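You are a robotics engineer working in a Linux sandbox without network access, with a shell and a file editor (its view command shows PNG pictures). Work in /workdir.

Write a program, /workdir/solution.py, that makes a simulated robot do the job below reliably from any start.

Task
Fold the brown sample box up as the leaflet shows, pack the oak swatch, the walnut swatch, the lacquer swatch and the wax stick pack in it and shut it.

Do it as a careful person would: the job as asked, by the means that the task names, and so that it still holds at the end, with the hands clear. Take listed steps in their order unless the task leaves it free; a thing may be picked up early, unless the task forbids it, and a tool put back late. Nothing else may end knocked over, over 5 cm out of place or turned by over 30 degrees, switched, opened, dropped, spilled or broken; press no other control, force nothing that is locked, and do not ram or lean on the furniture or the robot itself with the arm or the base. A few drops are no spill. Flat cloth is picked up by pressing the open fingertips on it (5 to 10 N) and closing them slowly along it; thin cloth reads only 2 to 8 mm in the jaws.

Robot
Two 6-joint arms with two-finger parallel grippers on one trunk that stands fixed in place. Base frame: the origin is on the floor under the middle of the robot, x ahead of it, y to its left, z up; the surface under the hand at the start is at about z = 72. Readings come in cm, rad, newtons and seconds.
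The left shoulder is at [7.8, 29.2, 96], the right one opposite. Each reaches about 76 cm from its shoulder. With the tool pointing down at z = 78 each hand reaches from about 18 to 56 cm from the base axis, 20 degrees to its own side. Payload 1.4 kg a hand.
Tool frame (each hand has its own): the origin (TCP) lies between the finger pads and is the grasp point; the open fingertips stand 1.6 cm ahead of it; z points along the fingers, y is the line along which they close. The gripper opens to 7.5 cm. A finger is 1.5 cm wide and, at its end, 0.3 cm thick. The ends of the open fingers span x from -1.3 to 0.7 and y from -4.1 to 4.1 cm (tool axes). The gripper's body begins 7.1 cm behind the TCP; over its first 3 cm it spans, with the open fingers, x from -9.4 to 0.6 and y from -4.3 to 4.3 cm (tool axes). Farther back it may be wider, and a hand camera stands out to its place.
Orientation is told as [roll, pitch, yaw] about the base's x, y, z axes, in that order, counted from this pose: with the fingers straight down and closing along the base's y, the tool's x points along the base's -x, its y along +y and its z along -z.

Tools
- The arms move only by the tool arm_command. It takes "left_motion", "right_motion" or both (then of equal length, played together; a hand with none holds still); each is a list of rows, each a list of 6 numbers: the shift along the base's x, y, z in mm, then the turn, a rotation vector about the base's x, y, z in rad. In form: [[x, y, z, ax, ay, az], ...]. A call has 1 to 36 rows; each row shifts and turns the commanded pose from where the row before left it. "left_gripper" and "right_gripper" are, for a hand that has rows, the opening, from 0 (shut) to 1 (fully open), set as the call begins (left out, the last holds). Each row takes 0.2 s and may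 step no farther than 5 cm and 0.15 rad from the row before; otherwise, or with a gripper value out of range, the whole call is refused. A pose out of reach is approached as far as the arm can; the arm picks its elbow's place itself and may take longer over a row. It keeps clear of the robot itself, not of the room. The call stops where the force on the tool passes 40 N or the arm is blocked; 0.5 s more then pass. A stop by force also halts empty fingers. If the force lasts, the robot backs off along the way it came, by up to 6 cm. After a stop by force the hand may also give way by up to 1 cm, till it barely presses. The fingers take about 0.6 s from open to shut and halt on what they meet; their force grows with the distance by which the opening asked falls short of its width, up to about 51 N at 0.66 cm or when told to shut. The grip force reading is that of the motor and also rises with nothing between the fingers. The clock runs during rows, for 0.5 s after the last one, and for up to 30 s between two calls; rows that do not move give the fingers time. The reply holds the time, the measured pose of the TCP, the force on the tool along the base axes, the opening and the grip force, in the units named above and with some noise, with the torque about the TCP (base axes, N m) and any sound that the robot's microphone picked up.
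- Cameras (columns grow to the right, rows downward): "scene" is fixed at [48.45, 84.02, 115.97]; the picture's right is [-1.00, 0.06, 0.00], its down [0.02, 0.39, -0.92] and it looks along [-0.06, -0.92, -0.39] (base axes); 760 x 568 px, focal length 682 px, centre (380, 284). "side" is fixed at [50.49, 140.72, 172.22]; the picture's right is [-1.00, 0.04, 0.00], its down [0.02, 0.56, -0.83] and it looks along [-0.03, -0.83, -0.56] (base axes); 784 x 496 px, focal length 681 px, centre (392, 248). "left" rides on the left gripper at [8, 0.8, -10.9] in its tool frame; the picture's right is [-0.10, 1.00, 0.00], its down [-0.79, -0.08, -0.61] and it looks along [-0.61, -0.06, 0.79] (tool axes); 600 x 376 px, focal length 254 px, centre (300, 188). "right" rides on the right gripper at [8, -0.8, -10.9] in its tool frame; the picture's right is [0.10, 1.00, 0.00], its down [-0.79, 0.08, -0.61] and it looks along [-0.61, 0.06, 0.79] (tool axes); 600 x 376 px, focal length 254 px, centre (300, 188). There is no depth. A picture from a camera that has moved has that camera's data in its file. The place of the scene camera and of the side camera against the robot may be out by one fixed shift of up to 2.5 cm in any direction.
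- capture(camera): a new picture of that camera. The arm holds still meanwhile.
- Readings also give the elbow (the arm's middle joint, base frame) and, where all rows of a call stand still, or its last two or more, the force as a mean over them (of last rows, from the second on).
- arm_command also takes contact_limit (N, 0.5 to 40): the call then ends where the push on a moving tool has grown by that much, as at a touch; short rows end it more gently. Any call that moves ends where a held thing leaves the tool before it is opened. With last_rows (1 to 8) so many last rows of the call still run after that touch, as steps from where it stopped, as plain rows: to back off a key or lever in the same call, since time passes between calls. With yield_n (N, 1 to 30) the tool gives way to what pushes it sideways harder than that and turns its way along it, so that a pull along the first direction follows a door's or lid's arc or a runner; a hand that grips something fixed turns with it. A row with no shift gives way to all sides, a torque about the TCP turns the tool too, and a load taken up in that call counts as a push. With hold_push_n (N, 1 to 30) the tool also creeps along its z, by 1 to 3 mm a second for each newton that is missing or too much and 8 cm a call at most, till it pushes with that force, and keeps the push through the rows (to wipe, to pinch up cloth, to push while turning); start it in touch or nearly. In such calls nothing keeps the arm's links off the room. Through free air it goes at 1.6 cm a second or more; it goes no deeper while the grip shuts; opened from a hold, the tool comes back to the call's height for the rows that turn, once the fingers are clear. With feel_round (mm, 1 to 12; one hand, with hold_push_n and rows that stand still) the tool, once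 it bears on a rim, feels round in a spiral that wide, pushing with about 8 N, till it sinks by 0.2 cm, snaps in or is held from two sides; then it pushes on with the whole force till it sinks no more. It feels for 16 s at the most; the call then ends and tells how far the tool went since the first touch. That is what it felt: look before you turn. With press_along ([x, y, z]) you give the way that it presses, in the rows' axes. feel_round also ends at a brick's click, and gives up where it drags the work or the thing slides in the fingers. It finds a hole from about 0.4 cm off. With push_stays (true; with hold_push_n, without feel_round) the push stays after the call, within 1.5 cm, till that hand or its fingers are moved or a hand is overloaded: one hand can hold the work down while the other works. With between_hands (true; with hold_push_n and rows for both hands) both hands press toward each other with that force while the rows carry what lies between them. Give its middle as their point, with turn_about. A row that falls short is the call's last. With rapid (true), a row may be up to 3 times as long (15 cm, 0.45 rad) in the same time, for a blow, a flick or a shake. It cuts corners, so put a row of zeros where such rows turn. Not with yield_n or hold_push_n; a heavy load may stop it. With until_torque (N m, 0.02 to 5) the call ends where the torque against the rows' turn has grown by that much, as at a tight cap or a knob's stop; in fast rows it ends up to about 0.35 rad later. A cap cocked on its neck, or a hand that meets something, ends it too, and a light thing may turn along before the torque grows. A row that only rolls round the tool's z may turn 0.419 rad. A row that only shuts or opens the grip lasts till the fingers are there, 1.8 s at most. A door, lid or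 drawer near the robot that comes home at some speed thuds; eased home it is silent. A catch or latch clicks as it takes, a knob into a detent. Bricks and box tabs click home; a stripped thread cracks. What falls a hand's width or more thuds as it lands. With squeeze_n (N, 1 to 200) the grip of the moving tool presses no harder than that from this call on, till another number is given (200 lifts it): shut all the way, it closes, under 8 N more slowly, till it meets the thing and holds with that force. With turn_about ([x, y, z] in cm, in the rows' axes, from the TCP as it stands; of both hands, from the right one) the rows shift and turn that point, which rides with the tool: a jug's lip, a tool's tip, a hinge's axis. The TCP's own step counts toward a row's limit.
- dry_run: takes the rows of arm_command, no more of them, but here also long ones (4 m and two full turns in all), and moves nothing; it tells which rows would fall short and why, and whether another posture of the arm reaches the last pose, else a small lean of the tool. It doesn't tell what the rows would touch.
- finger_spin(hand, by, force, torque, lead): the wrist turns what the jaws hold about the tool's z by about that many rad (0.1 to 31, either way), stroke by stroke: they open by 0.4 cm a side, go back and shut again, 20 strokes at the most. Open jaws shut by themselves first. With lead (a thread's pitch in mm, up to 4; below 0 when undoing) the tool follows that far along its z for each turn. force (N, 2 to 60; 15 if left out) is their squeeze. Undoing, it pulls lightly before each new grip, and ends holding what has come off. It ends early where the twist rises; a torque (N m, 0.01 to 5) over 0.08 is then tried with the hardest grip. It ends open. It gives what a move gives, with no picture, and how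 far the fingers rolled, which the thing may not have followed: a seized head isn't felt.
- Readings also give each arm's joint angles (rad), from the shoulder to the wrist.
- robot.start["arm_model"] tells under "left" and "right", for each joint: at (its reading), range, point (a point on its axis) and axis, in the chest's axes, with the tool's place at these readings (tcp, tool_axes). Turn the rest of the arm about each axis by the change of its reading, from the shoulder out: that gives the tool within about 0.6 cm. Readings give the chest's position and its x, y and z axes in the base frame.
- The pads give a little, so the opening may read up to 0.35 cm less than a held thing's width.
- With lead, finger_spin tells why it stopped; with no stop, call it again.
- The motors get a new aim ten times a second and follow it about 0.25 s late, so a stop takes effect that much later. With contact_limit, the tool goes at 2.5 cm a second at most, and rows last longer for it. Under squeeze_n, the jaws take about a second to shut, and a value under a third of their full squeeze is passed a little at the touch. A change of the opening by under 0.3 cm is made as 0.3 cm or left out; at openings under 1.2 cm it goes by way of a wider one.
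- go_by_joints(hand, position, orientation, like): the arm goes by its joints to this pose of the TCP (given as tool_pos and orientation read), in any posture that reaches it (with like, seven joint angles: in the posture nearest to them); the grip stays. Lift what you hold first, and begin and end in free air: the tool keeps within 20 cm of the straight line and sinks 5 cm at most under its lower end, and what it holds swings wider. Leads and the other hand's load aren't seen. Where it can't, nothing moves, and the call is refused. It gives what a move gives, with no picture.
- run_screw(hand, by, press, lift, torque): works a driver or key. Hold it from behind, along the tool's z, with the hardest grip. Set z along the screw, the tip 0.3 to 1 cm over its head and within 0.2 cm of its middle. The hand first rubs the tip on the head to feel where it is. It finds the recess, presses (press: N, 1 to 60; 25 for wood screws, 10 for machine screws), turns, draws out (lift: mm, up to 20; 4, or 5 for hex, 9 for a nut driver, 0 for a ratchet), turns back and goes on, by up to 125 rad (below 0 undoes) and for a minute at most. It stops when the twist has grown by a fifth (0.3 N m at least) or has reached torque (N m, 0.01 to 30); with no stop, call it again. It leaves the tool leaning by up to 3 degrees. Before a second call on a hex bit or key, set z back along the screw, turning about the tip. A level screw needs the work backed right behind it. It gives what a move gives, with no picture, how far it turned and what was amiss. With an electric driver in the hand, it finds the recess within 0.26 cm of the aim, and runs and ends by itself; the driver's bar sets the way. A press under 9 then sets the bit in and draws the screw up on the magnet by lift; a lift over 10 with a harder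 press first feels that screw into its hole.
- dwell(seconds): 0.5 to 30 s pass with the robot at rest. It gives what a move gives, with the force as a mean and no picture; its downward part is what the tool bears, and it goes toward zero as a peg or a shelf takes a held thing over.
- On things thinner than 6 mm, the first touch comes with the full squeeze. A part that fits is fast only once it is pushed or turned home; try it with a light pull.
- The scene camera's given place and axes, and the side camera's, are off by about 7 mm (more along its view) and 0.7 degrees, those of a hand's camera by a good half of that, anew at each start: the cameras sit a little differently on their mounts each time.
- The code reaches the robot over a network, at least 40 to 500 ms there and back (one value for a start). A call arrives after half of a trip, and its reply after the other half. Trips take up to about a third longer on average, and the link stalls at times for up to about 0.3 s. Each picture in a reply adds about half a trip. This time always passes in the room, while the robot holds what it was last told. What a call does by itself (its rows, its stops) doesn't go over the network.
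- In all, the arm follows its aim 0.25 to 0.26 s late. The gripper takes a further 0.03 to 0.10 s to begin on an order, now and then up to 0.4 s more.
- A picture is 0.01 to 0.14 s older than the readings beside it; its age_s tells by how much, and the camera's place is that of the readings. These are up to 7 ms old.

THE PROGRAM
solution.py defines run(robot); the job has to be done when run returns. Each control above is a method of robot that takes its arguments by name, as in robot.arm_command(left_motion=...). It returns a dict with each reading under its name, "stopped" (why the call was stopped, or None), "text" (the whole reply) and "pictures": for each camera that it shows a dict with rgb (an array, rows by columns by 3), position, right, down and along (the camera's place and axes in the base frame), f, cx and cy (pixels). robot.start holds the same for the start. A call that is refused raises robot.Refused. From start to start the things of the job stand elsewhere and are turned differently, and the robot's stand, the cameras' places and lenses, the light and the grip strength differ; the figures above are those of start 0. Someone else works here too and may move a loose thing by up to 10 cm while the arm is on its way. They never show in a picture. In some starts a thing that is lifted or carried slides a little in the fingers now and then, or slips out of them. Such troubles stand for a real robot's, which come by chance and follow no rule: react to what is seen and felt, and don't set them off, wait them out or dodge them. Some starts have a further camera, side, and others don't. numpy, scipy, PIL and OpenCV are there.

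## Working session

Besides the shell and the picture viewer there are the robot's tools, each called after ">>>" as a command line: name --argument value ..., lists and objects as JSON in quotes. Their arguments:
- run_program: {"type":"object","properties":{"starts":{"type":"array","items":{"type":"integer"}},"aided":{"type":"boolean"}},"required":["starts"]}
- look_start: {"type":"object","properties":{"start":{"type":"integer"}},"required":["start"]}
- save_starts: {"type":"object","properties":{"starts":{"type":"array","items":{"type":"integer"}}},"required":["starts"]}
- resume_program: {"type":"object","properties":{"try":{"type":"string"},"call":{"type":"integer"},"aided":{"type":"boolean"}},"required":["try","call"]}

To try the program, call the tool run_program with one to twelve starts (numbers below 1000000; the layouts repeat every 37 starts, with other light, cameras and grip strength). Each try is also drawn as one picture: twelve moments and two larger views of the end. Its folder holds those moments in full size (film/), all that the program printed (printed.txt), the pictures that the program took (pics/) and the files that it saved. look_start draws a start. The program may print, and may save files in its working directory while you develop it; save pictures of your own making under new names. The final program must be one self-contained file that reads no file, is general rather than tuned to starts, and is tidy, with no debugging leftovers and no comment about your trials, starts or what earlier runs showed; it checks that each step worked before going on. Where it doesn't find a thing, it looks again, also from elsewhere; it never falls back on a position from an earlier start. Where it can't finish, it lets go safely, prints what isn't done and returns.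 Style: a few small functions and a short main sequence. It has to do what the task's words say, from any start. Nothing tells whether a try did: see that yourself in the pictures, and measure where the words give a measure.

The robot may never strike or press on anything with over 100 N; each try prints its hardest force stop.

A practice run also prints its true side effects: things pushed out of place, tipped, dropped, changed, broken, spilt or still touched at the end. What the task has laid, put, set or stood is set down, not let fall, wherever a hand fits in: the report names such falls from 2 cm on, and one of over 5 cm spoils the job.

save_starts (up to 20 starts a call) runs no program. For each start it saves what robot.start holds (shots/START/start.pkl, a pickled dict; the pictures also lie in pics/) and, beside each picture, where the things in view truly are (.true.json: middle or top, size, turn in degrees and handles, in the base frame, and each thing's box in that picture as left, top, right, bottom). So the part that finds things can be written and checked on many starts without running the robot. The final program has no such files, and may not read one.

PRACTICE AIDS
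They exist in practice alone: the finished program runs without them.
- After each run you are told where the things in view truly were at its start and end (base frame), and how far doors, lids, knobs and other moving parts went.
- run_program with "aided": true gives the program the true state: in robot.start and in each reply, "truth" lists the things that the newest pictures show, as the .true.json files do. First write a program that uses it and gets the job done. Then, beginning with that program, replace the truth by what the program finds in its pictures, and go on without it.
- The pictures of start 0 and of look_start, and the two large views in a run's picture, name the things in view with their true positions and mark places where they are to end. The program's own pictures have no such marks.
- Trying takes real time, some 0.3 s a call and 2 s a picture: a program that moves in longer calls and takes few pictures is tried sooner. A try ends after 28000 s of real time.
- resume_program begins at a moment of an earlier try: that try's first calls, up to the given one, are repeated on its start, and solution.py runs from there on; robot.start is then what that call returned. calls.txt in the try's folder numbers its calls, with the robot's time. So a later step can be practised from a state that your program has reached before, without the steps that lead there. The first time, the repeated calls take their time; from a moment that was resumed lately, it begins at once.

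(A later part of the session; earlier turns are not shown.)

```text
start 100: the program ran to its end; ended at 2354 s after 883 calls; force stops 0; side effects: none; picture: runs/078_start100/film.png
truly, at the start (base frame, cm): brown sample box middle [29.7, -8.4, 72.1], turned -135.0 degrees; oak swatch middle [48.1, 9.2, 72.9], turned -93.0 degrees; brown sample box inside top [29.8, -8.5, 72.3], turned -135.0 degrees; walnut swatch middle [57.9, 14.3, 72.9], turned 62.0 degrees; lacquer swatch middle [61.7, -5.4, 72.9], turned 161.0 degrees; wax stick pack middle [68.8, 4.9, 72.9], turned 45.0 degrees; brown sample box back wall middle [36.8, -15.5, 72.1], turned to -0.0 degrees (shut 90.0, open 0.0); brown sample box right side middle [21.9, -16.2, 72.1], turned to 0.0 degrees (shut 90.0, open 0.0); brown sample box right back ear middle [29.0, -23.2, 72.1], turned to 0.0 degrees (shut 90.0, open 0.0); brown sample box left side middle [37.4, -0.6, 72.1], turned to 0.0 degrees (shut 90.0, open 0.0); brown sample box left front ear middle [30.2, 6.6, 72.1], turned to -0.0 degrees (shut 90.0, open 0.0); brown sample box left back ear middle [44.5, -7.6, 72.1], turned to 0.0 degrees (shut 90.0, open 0.0); brown sample box front wall middle [22.6, -1.3, 72.1], turned to -0.0 degrees (shut 90.0, open 0.0); brown sample box lid middle [43.5, -22.1, 72.1], turned to -0.0 degrees (shut 90.0, open 0.0); brown sample box wall top middle [20.7, 0.6, 72.1], turned to -0.0 degrees (shut 90.0, open 0.0); brown sample box right front ear middle [14.7, -9.0, 72.1], turned to -0.0 degrees (shut 90.0, open 0.0)
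truly, at the end (base frame, cm): brown sample box middle [36.8, -10.3, 72.1], turned -175.0 degrees; oak swatch middle [40.5, -14.1, 73.2], turned -175.0 degrees; brown sample box inside top [36.8, -10.5, 72.3], turned -175.0 degrees; walnut swatch middle [34.3, -14.7, 73.2], turned 6.0 degrees; lacquer swatch middle [40.0, -8.6, 73.2], turned 5.0 degrees; wax stick pack middle [33.6, -9.1, 73.2], turned 6.0 degrees; brown sample box right back ear middle [31.5, -18.2, 74.5], turned to 89.4 degrees (shut 90.0, open 0.0); brown sample box back wall middle [37.5, -18.0, 74.5], turned to 87.5 degrees (shut 90.0, open 0.0); brown sample box right lid wing middle [29.0, -11.5, 74.8], turned to 100.9 degrees (shut 90.0, open 0.0); brown sample box right side middle [28.2, -11.1, 74.5], turned to 89.7 degrees (shut 90.0, open 0.0); brown sample box lid middle [36.9, -11.0, 76.5], turned to 95.0 degrees (shut 90.0, open 0.0); brown sample box left back ear middle [43.5, -17.1, 74.5], turned to 89.4 degrees (shut 90.0, open 0.0); brown sample box left lid wing middle [44.7, -10.0, 74.8], turned to 100.9 degrees (shut 90.0, open 0.0); watch pillow middle [3.5, -70.0, 73.9], turned -45.0 degrees
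truly, parts that move: brown sample box back wall turns from 90 (shut) to 0 (open) degrees: -0 at the start, -3.3 to 90.5 on the way, 87.5 at the end; brown sample box right side turns from 90 (shut) to 0 (open) degrees: 0 at the start, 0 to 142.9 on the way, 89.7 at the end; brown sample box right back ear turns from 90 (shut) to 0 (open) degrees: 0 at the start, -18.8 to 144 on the way, 89.4 at the end; brown sample box left side turns from 90 (shut) to 0 (open) degrees: 0 at the start, 0 to 146.5 on the way, 89.7 at the end; brown sample box left front ear turns from 90 (shut) to 0 (open) degrees: -0 at the start, -24.3 to 148.8 on the way, 89.6 at the end; brown sample box left back ear turns from 90 (shut) to 0 (open) degrees: 0 at the start, -24.7 to 145.8 on the way, 89.4 at the end; brown sample box front wall turns from 90 (shut) to 0 (open) degrees: -0 at the start, -0.1 to 90.6 on the way, 89.4 at the end; brown sample box lid turns from 90 (shut) to 0 (open) degrees: -0 at the start, -4.4 to 95.1 on the way, 95 at the end
The box is folded, packed and shut.

start 101: the program ran to its end; ended at 2292 s after 890 calls; force stops 1, the hardest at 40 N; side effects: none; picture: runs/078_start101/film.png
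truly, at the start (base frame, cm): brown sample box middle [36.2, -17.4, 72.1], turned -157.0 degrees; oak swatch middle [42.9, 3.5, 72.9], turned 79.0 degrees; brown sample box inside top [36.3, -17.5, 72.3], turned -157.0 degrees; walnut swatch middle [56.0, 0.5, 72.9], turned 122.0 degrees; lacquer swatch middle [50.1, 25.0, 72.9], turned 30.0 degrees; wax stick pack middle [55.5, 15.9, 72.9], turned 177.0 degrees; brown sample box front wall middle [32.2, -8.2, 72.1], turned to -0.0 degrees (shut 90.0, open 0.0); brown sample box back wall middle [40.1, -26.6, 72.1], turned to -0.0 degrees (shut 90.0, open 0.0); brown sample box right side middle [26.1, -21.7, 72.1], turned to 0.0 degrees (shut 90.0, open 0.0); brown sample box left side middle [46.3, -13.0, 72.1], turned to 0.0 degrees (shut 90.0, open 0.0); brown sample box wall top middle [31.2, -5.7, 72.1], turned to -0.0 degrees (shut 90.0, open 0.0); brown sample box right front ear middle [22.0, -12.3, 72.1], turned to -0.0 degrees (shut 90.0, open 0.0); brown sample box right back ear middle [30.0, -30.9, 72.1], turned to 0.0 degrees (shut 90.0, open 0.0); brown sample box inner wall middle [30.1, -3.3, 72.1], turned to 0.0 degrees (shut 90.0, open 0.0); brown sample box left front ear middle [42.2, -3.6, 72.1], turned to -0.0 degrees (shut 90.0, open 0.0); brown sample box left back ear middle [50.2, -22.2, 72.1], turned to 0.0 degrees (shut 90.0, open 0.0)
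truly, at the end (base frame, cm): brown sample box middle [38.0, -12.5, 72.1], turned -164.0 degrees; oak swatch middle [42.6, -15.4, 73.2], turned 16.0 degrees; brown sample box inside top [38.1, -12.7, 72.3], turned -164.0 degrees; walnut swatch middle [36.2, -17.1, 73.2], turned 106.0 degrees; lacquer swatch middle [40.8, -9.7, 73.2], turned 16.0 degrees; wax stick pack middle [34.4, -12.0, 73.2], turned 106.0 degrees; brown sample box right back ear middle [34.3, -21.3, 74.5], turned to 89.4 degrees (shut 90.0, open 0.0); brown sample box right lid wing middle [30.6, -15.2, 74.7], turned to 100.9 degrees (shut 90.0, open 0.0); brown sample box right side middle [29.7, -15.0, 74.5], turned to 89.7 degrees (shut 90.0, open 0.0); brown sample box back wall middle [40.2, -20.0, 74.5], turned to 87.6 degrees (shut 90.0, open 0.0); brown sample box lid middle [38.2, -13.2, 76.5], turned to 95.1 degrees (shut 90.0, open 0.0); brown sample box left back ear middle [45.9, -17.9, 74.5], turned to 89.4 degrees (shut 90.0, open 0.0); brown sample box right front ear middle [30.5, -7.1, 74.5], turned to 89.6 degrees (shut 90.0, open 0.0); brown sample box wall top middle [36.0, -5.5, 76.9], turned to 88.2 degrees (shut 90.0, open 0.0); brown sample box lid flap middle [36.2, -6.3, 74.3], turned to 84.6 degrees (shut 90.0, open 0.0); brown sample box inner wall middle [36.1, -5.9, 74.6], turned to 90.9 degrees (shut 90.0, open 0.0)
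truly, parts that move: brown sample box front wall turns from 90 (shut) to 0 (open) degrees: -0 at the start, -0.1 to 90.6 on the way, 89.4 at the end; brown sample box back wall turns from 90 (shut) to 0 (open) degrees: -0 at the start, -1.1 to 90.5 on the way, 87.6 at the end; brown sample box right side turns from 90 (shut) to 0 (open) degrees: 0 at the start, 0 to 138.7 on the way, 89.7 at the end; brown sample box left side turns from 90 (shut) to 0 (open) degrees: 0 at the start, 0 to 151.5 on the way, 89.7 at the end; brown sample box wall top turns from 90 (shut) to 0 (open) degrees: -0 at the start, -0.1 to 90 on the way, 88.2 at the end; brown sample box right front ear turns from 90 (shut) to 0 (open) degrees: -0 at the start, -8.7 to 149.4 on the way, 89.6 at the end; brown sample box right back ear turns from 90 (shut) to 0 (open) degrees: 0 at the start, -8.6 to 147.6 on the way, 89.4 at the end; brown sample box inner wall turns from 90 (shut) to 0 (open) degrees: 0 at the start, -0.3 to 126.2 on the way, 90.9 at the end
The box is folded, packed and shut.

start 102: the program ran to its end; ended at 1797 s after 758 calls; force stops 2, the hardest at 59 N; side effects: none; picture: runs/078_start102/film.png
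truly, at the start (base frame, cm): brown sample box middle [27.6, -7.1, 72.1], turned -150.0 degrees; oak swatch middle [62.3, 23.0, 72.9], turned 4.0 degrees; brown sample box inside top [27.7, -7.2, 72.3], turned -150.0 degrees; walnut swatch middle [50.1, -9.0, 72.9], turned 56.0 degrees; lacquer swatch middle [58.3, 16.1, 72.9], turned -131.0 degrees; wax stick pack middle [46.9, 13.9, 72.9], turned -123.0 degrees; brown sample box back wall middle [32.7, -15.7, 72.1], turned to -0.0 degrees (shut 90.0, open 0.0); brown sample box left front ear middle [31.9, 7.3, 72.1], turned to -0.0 degrees (shut 90.0, open 0.0); brown sample box right back ear middle [23.2, -21.2, 72.1], turned to 0.0 degrees (shut 90.0, open 0.0); brown sample box lid middle [37.5, -23.9, 72.1], turned to -0.0 degrees (shut 90.0, open 0.0); brown sample box left back ear middle [42.1, -10.1, 72.1], turned to 0.0 degrees (shut 90.0, open 0.0); brown sample box right side middle [18.1, -12.7, 72.1], turned to 0.0 degrees (shut 90.0, open 0.0); brown sample box left side middle [37.1, -1.5, 72.1], turned to 0.0 degrees (shut 90.0, open 0.0); brown sample box right lid wing middle [29.0, -29.2, 72.1], turned to 0.0 degrees (shut 90.0, open 0.0); brown sample box left lid wing middle [46.2, -19.1, 72.1], turned to 0.0 degrees (shut 90.0, open 0.0); brown sample box front wall middle [22.5, 1.6, 72.1], turned to -0.0 degrees (shut 90.0, open 0.0)
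truly, at the end (base frame, cm): brown sample box middle [38.7, -11.6, 72.1], turned -167.0 degrees; oak swatch middle [42.9, -15.5, 73.2], turned -77.0 degrees; brown sample box inside top [38.8, -11.8, 72.3], turned -167.0 degrees; walnut swatch middle [36.4, -16.3, 73.2], turned -167.0 degrees; lacquer swatch middle [41.4, -9.1, 73.2], turned -167.0 degrees; wax stick pack middle [35.3, -10.6, 73.2], turned -166.0 degrees; brown sample box right back ear middle [34.6, -20.2, 74.5], turned to 89.4 degrees (shut 90.0, open 0.0); brown sample box right lid wing middle [31.2, -13.9, 74.8], turned to 101.8 degrees (shut 90.0, open 0.0); brown sample box back wall middle [40.5, -19.2, 74.5], turned to 87.6 degrees (shut 90.0, open 0.0); brown sample box right side middle [30.3, -13.7, 74.5], turned to 89.7 degrees (shut 90.0, open 0.0); brown sample box lid middle [38.9, -12.3, 76.5], turned to 95.0 degrees (shut 90.0, open 0.0); watch pillow middle [3.5, -62.9, 73.9], turned -45.0 degrees; watch pillow middle [-4.2, -55.2, 73.9], turned -45.0 degrees; brown sample box left back ear middle [46.3, -17.4, 74.5], turned to 89.4 degrees (shut 90.0, open 0.0); brown sample box right front ear middle [31.4, -5.8, 74.5], turned to 89.6 degrees (shut 90.0, open 0.0); brown sample box wall top middle [37.0, -4.5, 76.9], turned to 79.2 degrees (shut 90.0, open 0.0)
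truly, parts that move: brown sample box back wall turns from 90 (shut) to 0 (open) degrees: -0 at the start, -1.1 to 90.5 on the way, 87.6 at the end; brown sample box left front ear turns from 90 (shut) to 0 (open) degrees: -0 at the start, -42.2 to 141.5 on the way, 89.6 at the end; brown sample box right back ear turns from 90 (shut) to 0 (open) degrees: 0 at the start, -15.2 to 148.9 on the way, 89.4 at the end; brown sample box lid turns from 90 (shut) to 0 (open) degrees: -0 at the start, -4.4 to 95.1 on the way, 95 at the end; brown sample box left back ear turns from 90 (shut) to 0 (open) degrees: 0 at the start, -42.7 to 149.3 on the way, 89.4 at the end; brown sample box right side turns from 90 (shut) to 0 (open) degrees: 0 at the start, 0 to 141.8 on the way, 89.7 at the end; brown sample box left side turns from 90 (shut) to 0 (open) degrees: 0 at the start, 0 to 151.6 on the way, 89.7 at the end; brown sample box right lid wing turns from 90 (shut) to 0 (open) degrees: 0 at the start, 0 to 169.7 on the way, 101.8 at the end
The box is folded, packed and shut.

start 103: the program ran to its end; ended at 2124 s after 875 calls; force stops 0; side effects: none; picture: runs/078_start103/film.png
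truly, at the start (base frame, cm): brown sample box middle [42.5, -19.9, 72.1], turned -107.0 degrees; oak swatch middle [46.5, -1.3, 72.9], turned -93.0 degrees; brown sample box inside top [42.7, -19.9, 72.3], turned -107.0 degrees; walnut swatch middle [34.6, 15.3, 72.9], turned -128.0 degrees; lacquer swatch middle [31.1, 1.8, 72.9], turned 124.0 degrees; wax stick pack middle [44.9, 18.4, 72.9], turned -112.0 degrees; brown sample box front wall middle [32.9, -16.9, 72.1], turned to -0.0 degrees (shut 90.0, open 0.0); brown sample box wall top middle [30.4, -16.1, 72.1], turned to -0.0 degrees (shut 90.0, open 0.0); brown sample box inner wall middle [27.8, -15.3, 72.1], turned to 0.0 degrees (shut 90.0, open 0.0); brown sample box right front ear middle [29.5, -27.3, 72.1], turned to -0.0 degrees (shut 90.0, open 0.0); brown sample box left front ear middle [36.0, -6.3, 72.1], turned to -0.0 degrees (shut 90.0, open 0.0); brown sample box right side middle [39.2, -30.4, 72.1], turned to 0.0 degrees (shut 90.0, open 0.0); brown sample box left side middle [45.8, -9.3, 72.1], turned to 0.0 degrees (shut 90.0, open 0.0); brown sample box back wall middle [52.1, -22.8, 72.1], turned to -0.0 degrees (shut 90.0, open 0.0); brown sample box right back ear middle [48.8, -33.3, 72.1], turned to 0.0 degrees (shut 90.0, open 0.0); brown sample box left back ear middle [55.3, -12.3, 72.1], turned to 0.0 degrees (shut 90.0, open 0.0)
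truly, at the end (base frame, cm): brown sample box middle [40.3, -9.1, 72.1], turned -175.0 degrees; oak swatch middle [44.1, -12.8, 73.2], turned -176.0 degrees; brown sample box inside top [40.3, -9.3, 72.3], turned -175.0 degrees; walnut swatch middle [37.8, -13.1, 73.2], turned -174.0 degrees; lacquer swatch middle [43.3, -7.0, 73.2], turned -176.0 degrees; wax stick pack middle [37.1, -7.6, 73.2], turned -175.0 degrees; brown sample box right back ear middle [35.0, -17.0, 74.4], turned to 89.5 degrees (shut 90.0, open 0.0); brown sample box back wall middle [40.9, -16.9, 74.5], turned to 87.6 degrees (shut 90.0, open 0.0); brown sample box right lid wing middle [32.5, -10.3, 74.7], turned to 100.7 degrees (shut 90.0, open 0.0); brown sample box right side middle [31.7, -9.9, 74.5], turned to 91.4 degrees (shut 90.0, open 0.0); brown sample box lid middle [40.3, -9.8, 76.5], turned to 95.1 degrees (shut 90.0, open 0.0); brown sample box left back ear middle [46.9, -15.9, 74.5], turned to 89.5 degrees (shut 90.0, open 0.0)
truly, parts that move: brown sample box front wall turns from 90 (shut) to 0 (open) degrees: -0 at the start, -0.4 to 90.5 on the way, 89.4 at the end; brown sample box wall top turns from 90 (shut) to 0 (open) degrees: -0 at the start, -0 to 87.1 on the way, 85.3 at the end; brown sample box inner wall turns from 90 (shut) to 0 (open) degrees: 0 at the start, 0 to 133 on the way, 93.8 at the end; brown sample box right front ear turns from 90 (shut) to 0 (open) degrees: -0 at the start, -53.5 to 142.4 on the way, 89.6 at the end; brown sample box left front ear turns from 90 (shut) to 0 (open) degrees: -0 at the start, -19.8 to 141.9 on the way, 89.6 at the end; brown sample box right side turns from 90 (shut) to 0 (open) degrees: 0 at the start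, 0 to 154.7 on the way, 91.4 at the end; brown sample box left side turns from 90 (shut) to 0 (open) degrees: 0 at the start, 0 to 144.9 on the way, 89.7 at the end; brown sample box back wall turns from 90 (shut) to 0 (open) degrees: -0 at the start, -1.4 to 90.5 on the way, 87.6 at the end
The box is folded, packed and shut.

start 104: the program ran to its end; ended at 1724 s after 756 calls; force stops 1, the hardest at 40 N; side effects: none; picture: runs/078_start104/film.png
truly, at the start (base frame, cm): brown sample box middle [41.3, -22.1, 72.1], turned -77.0 degrees; oak swatch middle [56.8, 26.0, 72.9], turned -101.0 degrees; brown sample box inside top [41.5, -22.1, 72.3], turned -77.0 degrees; walnut swatch middle [36.2, -3.2, 72.9], turned -152.0 degrees; lacquer swatch middle [49.3, 12.1, 72.9], turned 69.0 degrees; wax stick pack middle [43.9, 4.3, 72.9], turned -85.0 degrees; brown sample box left front ear middle [28.9, -13.7, 72.1], turned to -0.0 degrees (shut 90.0, open 0.0); brown sample box front wall middle [31.5, -24.3, 72.1], turned to -0.0 degrees (shut 90.0, open 0.0); brown sample box wall top middle [28.9, -24.9, 72.1], turned to -0.0 degrees (shut 90.0, open 0.0); brown sample box left side middle [38.9, -11.4, 72.1], turned to 0.0 degrees (shut 90.0, open 0.0); brown sample box inner wall middle [26.3, -25.5, 72.1], turned to -0.0 degrees (shut 90.0, open 0.0); brown sample box left back ear middle [48.6, -9.2, 72.1], turned to 0.0 degrees (shut 90.0, open 0.0); brown sample box right front ear middle [33.7, -35.1, 72.1], turned to -0.0 degrees (shut 90.0, open 0.0); brown sample box back wall middle [51.1, -20.0, 72.1], turned to -0.0 degrees (shut 90.0, open 0.0); brown sample box right side middle [43.7, -32.9, 72.1], turned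 to 0.0 degrees (shut 90.0, open 0.0); brown sample box right back ear middle [53.5, -30.7, 72.1], turned to 0.0 degrees (shut 90.0, open 0.0)
truly, at the end (base frame, cm): brown sample box middle [38.4, -10.9, 72.1], turned -164.0 degrees; oak swatch middle [42.9, -13.9, 73.2], turned -164.0 degrees; brown sample box inside top [38.4, -11.1, 72.3], turned -164.0 degrees; walnut swatch middle [36.6, -15.6, 73.2], turned -164.0 degrees; lacquer swatch middle [41.5, -8.5, 73.2], turned 16.0 degrees; wax stick pack middle [35.0, -9.8, 73.2], turned -163.0 degrees; brown sample box right back ear middle [34.7, -19.6, 74.5], turned to 89.4 degrees (shut 90.0, open 0.0); brown sample box right lid wing middle [31.0, -13.5, 74.8], turned to 101.2 degrees (shut 90.0, open 0.0); brown sample box right side middle [30.1, -13.3, 74.5], turned to 90.5 degrees (shut 90.0, open 0.0); brown sample box back wall middle [40.5, -18.4, 74.5], turned to 87.5 degrees (shut 90.0, open 0.0); brown sample box lid middle [38.6, -11.6, 76.6], turned to 94.4 degrees (shut 90.0, open 0.0); brown sample box left back ear middle [46.2, -16.3, 74.5], turned to 89.4 degrees (shut 90.0, open 0.0); brown sample box right front ear middle [30.8, -5.5, 74.5], turned to 89.6 degrees (shut 90.0, open 0.0); brown sample box wall top middle [36.3, -3.8, 76.8], turned to 93.1 degrees (shut 90.0, open 0.0)
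truly, parts that move: brown sample box left front ear turns from 90 (shut) to 0 (open) degrees: -0 at the start, -29.2 to 142.8 on the way, 89.6 at the end; brown sample box front wall turns from 90 (shut) to 0 (open) degrees: -0 at the start, -0.2 to 90.6 on the way, 89.4 at the end; brown sample box wall top turns from 90 (shut) to 0 (open) degrees: -0 at the start, -0.2 to 95 on the way, 93.1 at the end; brown sample box left side turns from 90 (shut) to 0 (open) degrees: 0 at the start, 0 to 148.5 on the way, 89.7 at the end; brown sample box inner wall turns from 90 (shut) to 0 (open) degrees: -0 at the start, -0.1 to 133 on the way, 86 at the end; brown sample box left back ear turns from 90 (shut) to 0 (open) degrees: 0 at the start, -29.8 to 148.9 on the way, 89.4 at the end; brown sample box right front ear turns from 90 (shut) to 0 (open) degrees: -0 at the start, -44.7 to 150.4 on the way, 89.6 at the end; brown sample box back wall turns from 90 (shut) to 0 (open) degrees: -0 at the start, -1.6 to 90.5 on the way, 87.5 at the end
The box is folded, packed and shut.

start 105: the program ran to its end; ended at 1915 s after 717 calls; force stops 1, the hardest at 40 N; side effects: none; picture: runs/078_start105/film.png
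truly, at the start (base frame, cm): brown sample box middle [35.1, 0.8, 72.1], turned -151.0 degrees; oak swatch middle [68.4, 17.9, 72.9], turned 46.0 degrees; brown sample box inside top [35.2, 0.7, 72.3], turned -151.0 degrees; walnut swatch middle [54.4, 26.2, 72.9], turned -107.0 degrees; lacquer swatch middle [55.7, 10.9, 72.9], turned -89.0 degrees; wax stick pack middle [62.2, 5.1, 72.9], turned -43.0 degrees; brown sample box back wall middle [40.0, -7.9, 72.1], turned to -0.0 degrees (shut 90.0, open 0.0); brown sample box right side middle [25.5, -4.6, 72.1], turned to 0.0 degrees (shut 90.0, open 0.0); brown sample box right back ear middle [30.4, -13.3, 72.1], turned to 0.0 degrees (shut 90.0, open 0.0); brown sample box left front ear middle [39.7, 15.1, 72.1], turned to -0.0 degrees (shut 90.0, open 0.0); brown sample box lid middle [44.7, -16.2, 72.1], turned to -0.0 degrees (shut 90.0, open 0.0); brown sample box right lid wing middle [36.1, -21.4, 72.1], turned to 0.0 degrees (shut 90.0, open 0.0); brown sample box front wall middle [30.2, 9.5, 72.1], turned to -0.0 degrees (shut 90.0, open 0.0); brown sample box inner wall middle [27.6, 14.2, 72.1], turned to -0.0 degrees (shut 90.0, open 0.0); brown sample box right front ear middle [20.5, 4.3, 72.1], turned to -0.0 degrees (shut 90.0, open 0.0); brown sample box left side middle [44.7, 6.2, 72.1], turned to 0.0 degrees (shut 90.0, open 0.0)
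truly, at the end (base frame, cm): brown sample box middle [40.1, -10.0, 72.1], turned -166.0 degrees; oak swatch middle [44.4, -13.0, 73.2], turned 14.0 degrees; brown sample box inside top [40.1, -10.2, 72.3], turned -166.0 degrees; walnut swatch middle [38.1, -14.5, 73.2], turned -166.0 degrees; lacquer swatch middle [43.0, -7.6, 73.2], turned -166.0 degrees; wax stick pack middle [37.0, -9.5, 73.2], turned -76.0 degrees; brown sample box right back ear middle [36.0, -18.6, 74.5], turned to 89.4 degrees (shut 90.0, open 0.0); watch pillow middle [7.1, -59.4, 73.9], turned -45.0 degrees; brown sample box right lid wing middle [32.6, -12.3, 75.0], turned to 102.4 degrees (shut 90.0, open 0.0); brown sample box right side middle [31.7, -12.1, 74.5], turned to 89.5 degrees (shut 90.0, open 0.0); brown sample box back wall middle [42.0, -17.6, 74.5], turned to 87.4 degrees (shut 90.0, open 0.0); brown sample box lid middle [40.2, -10.7, 76.8], turned to 93.3 degrees (shut 90.0, open 0.0); long divider middle [-4.1, -60.6, 74.7], turned -45.0 degrees; brown sample box left back ear middle [47.7, -15.7, 74.5], turned to 89.4 degrees (shut 90.0, open 0.0)
truly, parts that move: brown sample box back wall turns from 90 (shut) to 0 (open) degrees: -0 at the start, -0.9 to 90.5 on the way, 87.4 at the end; brown sample box right side turns from 90 (shut) to 0 (open) degrees: 0 at the start, 0 to 142.1 on the way, 89.5 at the end; brown sample box right back ear turns from 90 (shut) to 0 (open) degrees: 0 at the start, -16.8 to 149 on the way, 89.4 at the end; brown sample box left front ear turns from 90 (shut) to 0 (open) degrees: -0 at the start, -46.6 to 149.1 on the way, 89.6 at the end; brown sample box lid turns from 90 (shut) to 0 (open) degrees: -0 at the start, -4.4 to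 93.6 on the way, 93.3 at the end; brown sample box right lid wing turns from 90 (shut) to 0 (open) degrees: 0 at the start, 0 to 170.6 on the way, 102.4 at the end; brown sample box front wall turns from 90 (shut) to 0 (open) degrees: -0 at the start, -0.1 to 90.6 on the way, 89.4 at the end; brown sample box inner wall turns from 90 (shut) to 0 (open) degrees: -0 at the start, -0 to 132.2 on the way, 97 at the end
The box is folded, packed and shut.

start 106: the program ran to its end; ended at 1650 s after 719 calls; force stops 0; side effects: none; picture: runs/078_start106/film.png
truly, at the start (base frame, cm): brown sample box middle [45.1, -26.0, 72.1], turned -107.0 degrees; oak swatch middle [45.2, -1.3, 72.9], turned -173.0 degrees; brown sample box inside top [45.3, -26.0, 72.3], turned -107.0 degrees; walnut swatch middle [63.0, -9.3, 72.9], turned -103.0 degrees; lacquer swatch middle [56.1, 12.0, 72.9], turned 113.0 degrees; wax stick pack middle [53.2, 22.3, 72.9], turned -85.0 degrees; brown sample box wall top middle [32.9, -22.4, 72.1], turned to -0.0 degrees (shut 90.0, open 0.0); brown sample box inner wall middle [30.4, -21.6, 72.1], turned to -0.0 degrees (shut 90.0, open 0.0); brown sample box front wall middle [35.5, -23.1, 72.1], turned to -0.0 degrees (shut 90.0, open 0.0); brown sample box right front ear middle [32.2, -33.6, 72.1], turned to -0.0 degrees (shut 90.0, open 0.0); brown sample box left front ear middle [38.4, -12.5, 72.1], turned to -0.0 degrees (shut 90.0, open 0.0); brown sample box right side middle [42.0, -36.6, 72.1], turned to 0.0 degrees (shut 90.0, open 0.0); brown sample box left side middle [48.2, -15.4, 72.1], turned to 0.0 degrees (shut 90.0, open 0.0); brown sample box back wall middle [54.7, -28.8, 72.1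], turned to -0.0 degrees (shut 90.0, open 0.0); brown sample box right back ear middle [51.5, -39.4, 72.1], turned to 0.0 degrees (shut 90.0, open 0.0); brown sample box left back ear middle [57.8, -18.3, 72.1], turned to 0.0 degrees (shut 90.0, open 0.0)
truly, at the end (base frame, cm): brown sample box middle [38.7, -9.6, 72.1], turned -160.0 degrees; oak swatch middle [43.2, -12.4, 73.2], turned 20.0 degrees; brown sample box inside top [38.8, -9.7, 72.3], turned -160.0 degrees; walnut swatch middle [37.2, -14.3, 73.2], turned -161.0 degrees; lacquer swatch middle [41.0, -6.8, 73.2], turned 19.0 degrees; wax stick pack middle [34.9, -8.9, 73.2], turned -159.0 degrees; brown sample box right back ear middle [35.6, -18.5, 74.5], turned to 89.4 degrees (shut 90.0, open 0.0); brown sample box right lid wing middle [31.5, -12.7, 74.8], turned to 102.3 degrees (shut 90.0, open 0.0); brown sample box right side middle [30.6, -12.5, 74.5], turned to 89.7 degrees (shut 90.0, open 0.0); brown sample box back wall middle [41.3, -16.9, 74.5], turned to 87.6 degrees (shut 90.0, open 0.0); brown sample box lid middle [38.9, -10.2, 76.5], turned to 95.1 degrees (shut 90.0, open 0.0); brown sample box left back ear middle [46.9, -14.4, 74.5], turned to 89.4 degrees (shut 90.0, open 0.0); brown sample box right front ear middle [30.8, -4.6, 74.5], turned to 89.6 degrees (shut 90.0, open 0.0)
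truly, parts that move: brown sample box wall top turns from 90 (shut) to 0 (open) degrees: -0 at the start, -0.4 to 81.4 on the way, 79.8 at the end; brown sample box inner wall turns from 90 (shut) to 0 (open) degrees: -0 at the start, -0 to 133.3 on the way, 99.2 at the end; brown sample box front wall turns from 90 (shut) to 0 (open) degrees: -0 at the start, -0.2 to 90.6 on the way, 89.5 at the end; brown sample box right front ear turns from 90 (shut) to 0 (open) degrees: -0 at the start, -31.2 to 149.6 on the way, 89.6 at the end; brown sample box left front ear turns from 90 (shut) to 0 (open) degrees: -0 at the start, -28.4 to 142.9 on the way, 89.6 at the end; brown sample box right side turns from 90 (shut) to 0 (open) degrees: 0 at the start, 0 to 149 on the way, 89.7 at the end; brown sample box left side turns from 90 (shut) to 0 (open) degrees: 0 at the start, 0 to 148.4 on the way, 89.7 at the end; brown sample box back wall turns from 90 (shut) to 0 (open) degrees: -0 at the start, -1 to 90.5 on the way, 87.6 at the end
The box is folded, packed and shut.

start 107: the program ran to its end; ended at 1710 s after 702 calls; force stops 0; side effects: none; picture: runs/078_start107/film.png
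truly, at the start (base frame, cm): brown sample box middle [47.1, -24.4, 72.1], turned -119.0 degrees; oak swatch middle [48.9, 0.7, 72.9], turned -6.0 degrees; brown sample box inside top [47.3, -24.5, 72.3], turned -119.0 degrees; walnut swatch middle [34.5, 16.0, 72.9], turned -104.0 degrees; lacquer swatch middle [56.5, 18.5, 72.9], turned 26.0 degrees; wax stick pack middle [48.3, 14.4, 72.9], turned 58.0 degrees; brown sample box wall top middle [36.0, -18.3, 72.1], turned to -0.0 degrees (shut 90.0, open 0.0); brown sample box inner wall middle [33.6, -17.0, 72.1], turned to 0.0 degrees (shut 90.0, open 0.0); brown sample box front wall middle [38.3, -19.6, 72.1], turned to -0.0 degrees (shut 90.0, open 0.0); brown sample box right front ear middle [32.9, -29.1, 72.1], turned to -0.0 degrees (shut 90.0, open 0.0); brown sample box right side middle [41.9, -34.1, 72.1], turned to 0.0 degrees (shut 90.0, open 0.0); brown sample box left front ear middle [43.4, -9.8, 72.1], turned to -0.0 degrees (shut 90.0, open 0.0); brown sample box left side middle [52.4, -14.7, 72.1], turned to 0.0 degrees (shut 90.0, open 0.0); brown sample box back wall middle [55.9, -29.2, 72.1], turned to -0.0 degrees (shut 90.0, open 0.0); brown sample box right back ear middle [50.6, -38.8, 72.1], turned to 0.0 degrees (shut 90.0, open 0.0); brown sample box left back ear middle [61.2, -19.5, 72.1], turned to 0.0 degrees (shut 90.0, open 0.0)
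truly, at the end (base frame, cm): brown sample box middle [39.6, -10.8, 72.1], turned -164.0 degrees; oak swatch middle [44.3, -13.6, 73.2], turned 14.0 degrees; brown sample box inside top [39.7, -10.9, 72.3], turned -164.0 degrees; walnut swatch middle [38.0, -15.7, 73.2], turned -164.0 degrees; lacquer swatch middle [42.4, -7.5, 73.2], turned 17.0 degrees; wax stick pack middle [36.2, -9.8, 73.2], turned 17.0 degrees; brown sample box right back ear middle [35.9, -19.5, 74.5], turned to 89.4 degrees (shut 90.0, open 0.0); brown sample box right lid wing middle [32.2, -13.4, 74.8], turned to 101.7 degrees (shut 90.0, open 0.0); brown sample box right side middle [31.3, -13.1, 74.5], turned to 90.4 degrees (shut 90.0, open 0.0); brown sample box back wall middle [41.8, -18.2, 74.5], turned to 87.6 degrees (shut 90.0, open 0.0); brown sample box lid middle [39.8, -11.4, 76.5], turned to 95.0 degrees (shut 90.0, open 0.0); brown sample box left back ear middle [47.4, -16.2, 74.5], turned to 89.4 degrees (shut 90.0, open 0.0); brown sample box right front ear middle [32.1, -5.3, 74.5], turned to 89.6 degrees (shut 90.0, open 0.0)
truly, parts that move: brown sample box wall top turns from 90 (shut) to 0 (open) degrees: -0 at the start, -0 to 86.7 on the way, 85.2 at the end; brown sample box inner wall turns from 90 (shut) to 0 (open) degrees: 0 at the start, -0.1 to 129 on the way, 93.9 at the end; brown sample box front wall turns from 90 (shut) to 0 (open) degrees: -0 at the start, -0.7 to 90.6 on the way, 89.4 at the end; brown sample box right front ear turns from 90 (shut) to 0 (open) degrees: -0 at the start, -44.5 to 149.6 on the way, 89.6 at the end; brown sample box right side turns from 90 (shut) to 0 (open) degrees: 0 at the start, 0 to 152.2 on the way, 90.4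 at the end; brown sample box left front ear turns from 90 (shut) to 0 (open) degrees: -0 at the start, -13.2 to 142 on the way, 89.6 at the end; brown sample box left side turns from 90 (shut) to 0 (open) degrees: 0 at the start, 0 to 142.5 on the way, 89.7 at the end; brown sample box back wall turns from 90 (shut) to 0 (open) degrees: -0 at the start, -0.9 to 90.5 on the way, 87.6 at the end
The box is folded, packed and shut.

start 108: the program ran to its end; ended at 2066 s after 759 calls; force stops 1, the hardest at 40 N; side effects: none; picture: runs/078_start108/film.png
truly, at the start (base frame, cm): brown sample box middle [45.2, -12.7, 72.1], turned -132.0 degrees; oak swatch middle [58.6, 12.5, 72.9], turned 31.0 degrees; brown sample box inside top [45.3, -12.8, 72.3], turned -132.0 degrees; walnut swatch middle [72.6, 20.4, 72.9], turned 53.0 degrees; lacquer swatch middle [65.1, -4.2, 72.9], turned 175.0 degrees; wax stick pack middle [71.1, 5.6, 72.9], turned -149.0 degrees; brown sample box right front ear middle [30.2, -13.9, 72.1], turned to -0.0 degrees (shut 90.0, open 0.0); brown sample box front wall middle [37.8, -5.9, 72.1], turned to -0.0 degrees (shut 90.0, open 0.0); brown sample box right side middle [37.8, -20.8, 72.1], turned to 0.0 degrees (shut 90.0, open 0.0); brown sample box wall top middle [35.8, -4.1, 72.1], turned to -0.0 degrees (shut 90.0, open 0.0); brown sample box inner wall middle [33.9, -2.4, 72.1], turned to 0.0 degrees (shut 90.0, open 0.0); brown sample box right back ear middle [45.2, -27.6, 72.1], turned to 0.0 degrees (shut 90.0, open 0.0); brown sample box back wall middle [52.6, -19.5, 72.1], turned to -0.0 degrees (shut 90.0, open 0.0); brown sample box left front ear middle [45.1, 2.3, 72.1], turned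 to -0.0 degrees (shut 90.0, open 0.0); brown sample box left side middle [52.6, -4.6, 72.1], turned to 0.0 degrees (shut 90.0, open 0.0); brown sample box left back ear middle [60.0, -11.3, 72.1], turned to 0.0 degrees (shut 90.0, open 0.0)
truly, at the end (base frame, cm): brown sample box middle [37.5, -11.1, 72.1], turned -167.0 degrees; oak swatch middle [41.9, -14.3, 73.2], turned 12.0 degrees; brown sample box inside top [37.5, -11.3, 72.3], turned -167.0 degrees; walnut swatch middle [35.4, -15.7, 73.2], turned 14.0 degrees; lacquer swatch middle [40.4, -9.0, 73.2], turned -167.0 degrees; wax stick pack middle [33.7, -10.4, 73.2], turned -166.0 degrees; watch pillow middle [6.4, -51.6, 73.9], turned -45.0 degrees; watch pillow middle [14.1, -59.4, 73.9], turned -45.0 degrees; brown sample box right back ear middle [33.3, -19.6, 74.5], turned to 89.4 degrees (shut 90.0, open 0.0); brown sample box back wall middle [39.2, -18.7, 74.5], turned to 87.5 degrees (shut 90.0, open 0.0); brown sample box right lid wing middle [29.9, -13.3, 74.8], turned to 101.2 degrees (shut 90.0, open 0.0); brown sample box right side middle [29.0, -13.1, 74.5], turned to 90.1 degrees (shut 90.0, open 0.0); long divider middle [3.0, -60.6, 74.7], turned -45.0 degrees; brown sample box lid middle [37.6, -11.8, 76.5], turned to 94.9 degrees (shut 90.0, open 0.0); brown sample box left back ear middle [45.0, -16.9, 74.5], turned to 89.4 degrees (shut 90.0, open 0.0); brown sample box right front ear middle [30.2, -5.2, 74.5], turned to 89.6 degrees (shut 90.0, open 0.0)
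truly, parts that move: brown sample box right front ear turns from 90 (shut) to 0 (open) degrees: -0 at the start, -43.1 to 149.2 on the way, 89.6 at the end; brown sample box front wall turns from 90 (shut) to 0 (open) degrees: -0 at the start, -0.1 to 90.7 on the way, 89.4 at the end; brown sample box right side turns from 90 (shut) to 0 (open) degrees: 0 at the start, 0 to 152.6 on the way, 90.1 at the end; brown sample box wall top turns from 90 (shut) to 0 (open) degrees: -0 at the start, -0.2 to 87.3 on the way, 85.5 at the end; brown sample box inner wall turns from 90 (shut) to 0 (open) degrees: 0 at the start, -0.1 to 134.6 on the way, 93.6 at the end; brown sample box right back ear turns from 90 (shut) to 0 (open) degrees: 0 at the start, -43.6 to 151.3 on the way, 89.4 at the end; brown sample box back wall turns from 90 (shut) to 0 (open) degrees: -0 at the start, -1.1 to 90.5 on the way, 87.5 at the end; brown sample box left front ear turns from 90 (shut) to 0 (open) degrees: -0 at the start, -17.5 to 142.6 on the way, 89.6 at the end
The box is folded, packed and shut.
```

```bash
cd /workdir; ls runs/078_start99 | head; cat runs/078_start99/printed.txt; grep -n capture runs/078_start99/calls.txt | tail -32 | awk '{printf "%s(%s) ", $1, $2}'; echo; ls runs/078_start99/pics | grep png | tail -32 | tr '\n' ' '; sed -n '/^def find_packed/,/^def find_box/p' src/c_wfind.py; sed -n 28,44p src/c_view.py
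```

```text
calls.txt
film
film.png
pics
printed.txt
solution.py
The box is folded, packed and shut.
492:492(1256.0) 494:494(1261.0) 505:505(1299.3) 507:507(1303.7) 520:520(1355.3) 522:522(1358.0) 540:540(1412.0) 542:542(1417.9) 545:545(1427.0) 552:552(1439.5) 573:573(1511.4) 576:576(1519.4) 579:579(1522.7) 586:586(1540.4) 596:596(1561.3) 598:598(1563.5) 606:606(1584.5) 615:615(1604.0) 618:618(1607.3) 625:625(1628.1) 635:635(1649.2) 637:637(1651.5) 649:649(1678.4) 650:650(1678.8) 653:653(1684.9) 654:654(1685.3) 655:655(1685.7) 658:658(1691.9) 660:660(1693.7) 663:663(1701.1) 671:671(1718.5) 693:693(1790.4) 
545_right.png 547_right.png 559_right.png 561_right.png 575_right.png 577_right.png 595_right.png 597_right.png 601_left.png 608_right.png 630_right.png 633_left.png 636_left.png 643_left.png 653_left.png 655_left.png 664_left.png 673_left.png 676_left.png 683_left.png 693_right.png 695_right.png 708_left.png 709_right.png 712_left.png 713_right.png 714_scene.png 717_right.png 719_right.png 722_left.png 730_right.png 753_right.png def find_packed(view, angles, name):
    """The item's foot and heading in the box, or None; the items' tops are cooler or less green than the card."""
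    card, grid = (card_mask(view, angles) > 0) & (robot_parts(view) == 0), plane((0, 0), 7.5, 0.25, 2.2)
    warmth, green = (tint - np.median(tint[card]) for tint in view.tints[:2])
    top = view.flat(view.shares[name] * np.maximum(ramp(green, -0.012, -0.03), ramp(warmth, -0.15, -0.3)), grid)
    found = []
    for yaw in range(0, 180, 15):
        shape = (np.abs(plane((0, 0), 3.75, 0.25) @ turn_z(yaw)) < vec(*ITEMS[name]) / 2).all(2)
        filled = cv2.filter2D(top, -1, shape / shape.sum(), borderType=cv2.BORDER_CONSTANT)
        found.append((filled.max(), vec(*grid[np.unravel_index(filled.argmax(), filled.shape)][:2], CARD), yaw))
    fill, spot, yaw = max(found, key=lambda way: way[0])
    note("  inside", name, fill, spot, yaw)  # dev
    return (spot, yaw) if fill > 0.36 else None


def find_box(views, angles, reach, yaws, unsure=()):
        counts = gaussian_filter1d(np.histogram(tints[0][lit], 200, (-1, 1))[0].astype(float), 1.5)
        first = np.argmax(counts > 0.2 * counts.max())
        table = lit & (np.abs(tints[0] + 1 - (first + np.argmax(counts[first:first + 8]) + 0.5) / 100) < 0.03)
        return tints - np.median(tints[:, table], 1)[:, None, None]

    @cached_property
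    def shares(self):
        """How well each pixel fits the colour of the table, of the card and of each item."""
        warmth, green, shade = self.tints
        lit = ramp(shade, -1.25, -0.95)
        return {"table": ramp(np.abs(warmth), 0.08, 0.045) * lit, "card": ramp(warmth, 0.28, 0.42) * lit,
                "oak swatch": ramp(warmth, 0.15, 0.35) * ramp(shade, -0.55, -0.3),
                "walnut swatch": ramp(warmth, 0.08, 0.2) * ramp(shade, -0.3, -0.55) * ramp(shade, -1.7, -1.35),
                "lacquer swatch": ramp(warmth, -0.1, -0.25),
                "wax stick pack": np.maximum(ramp(warmth, 0.02, 0.06) * ramp(warmth, 0.3, 0.2), ramp(green, 0.04, 0.1))
                * ramp(shade, -0.9, -0.6)}
```

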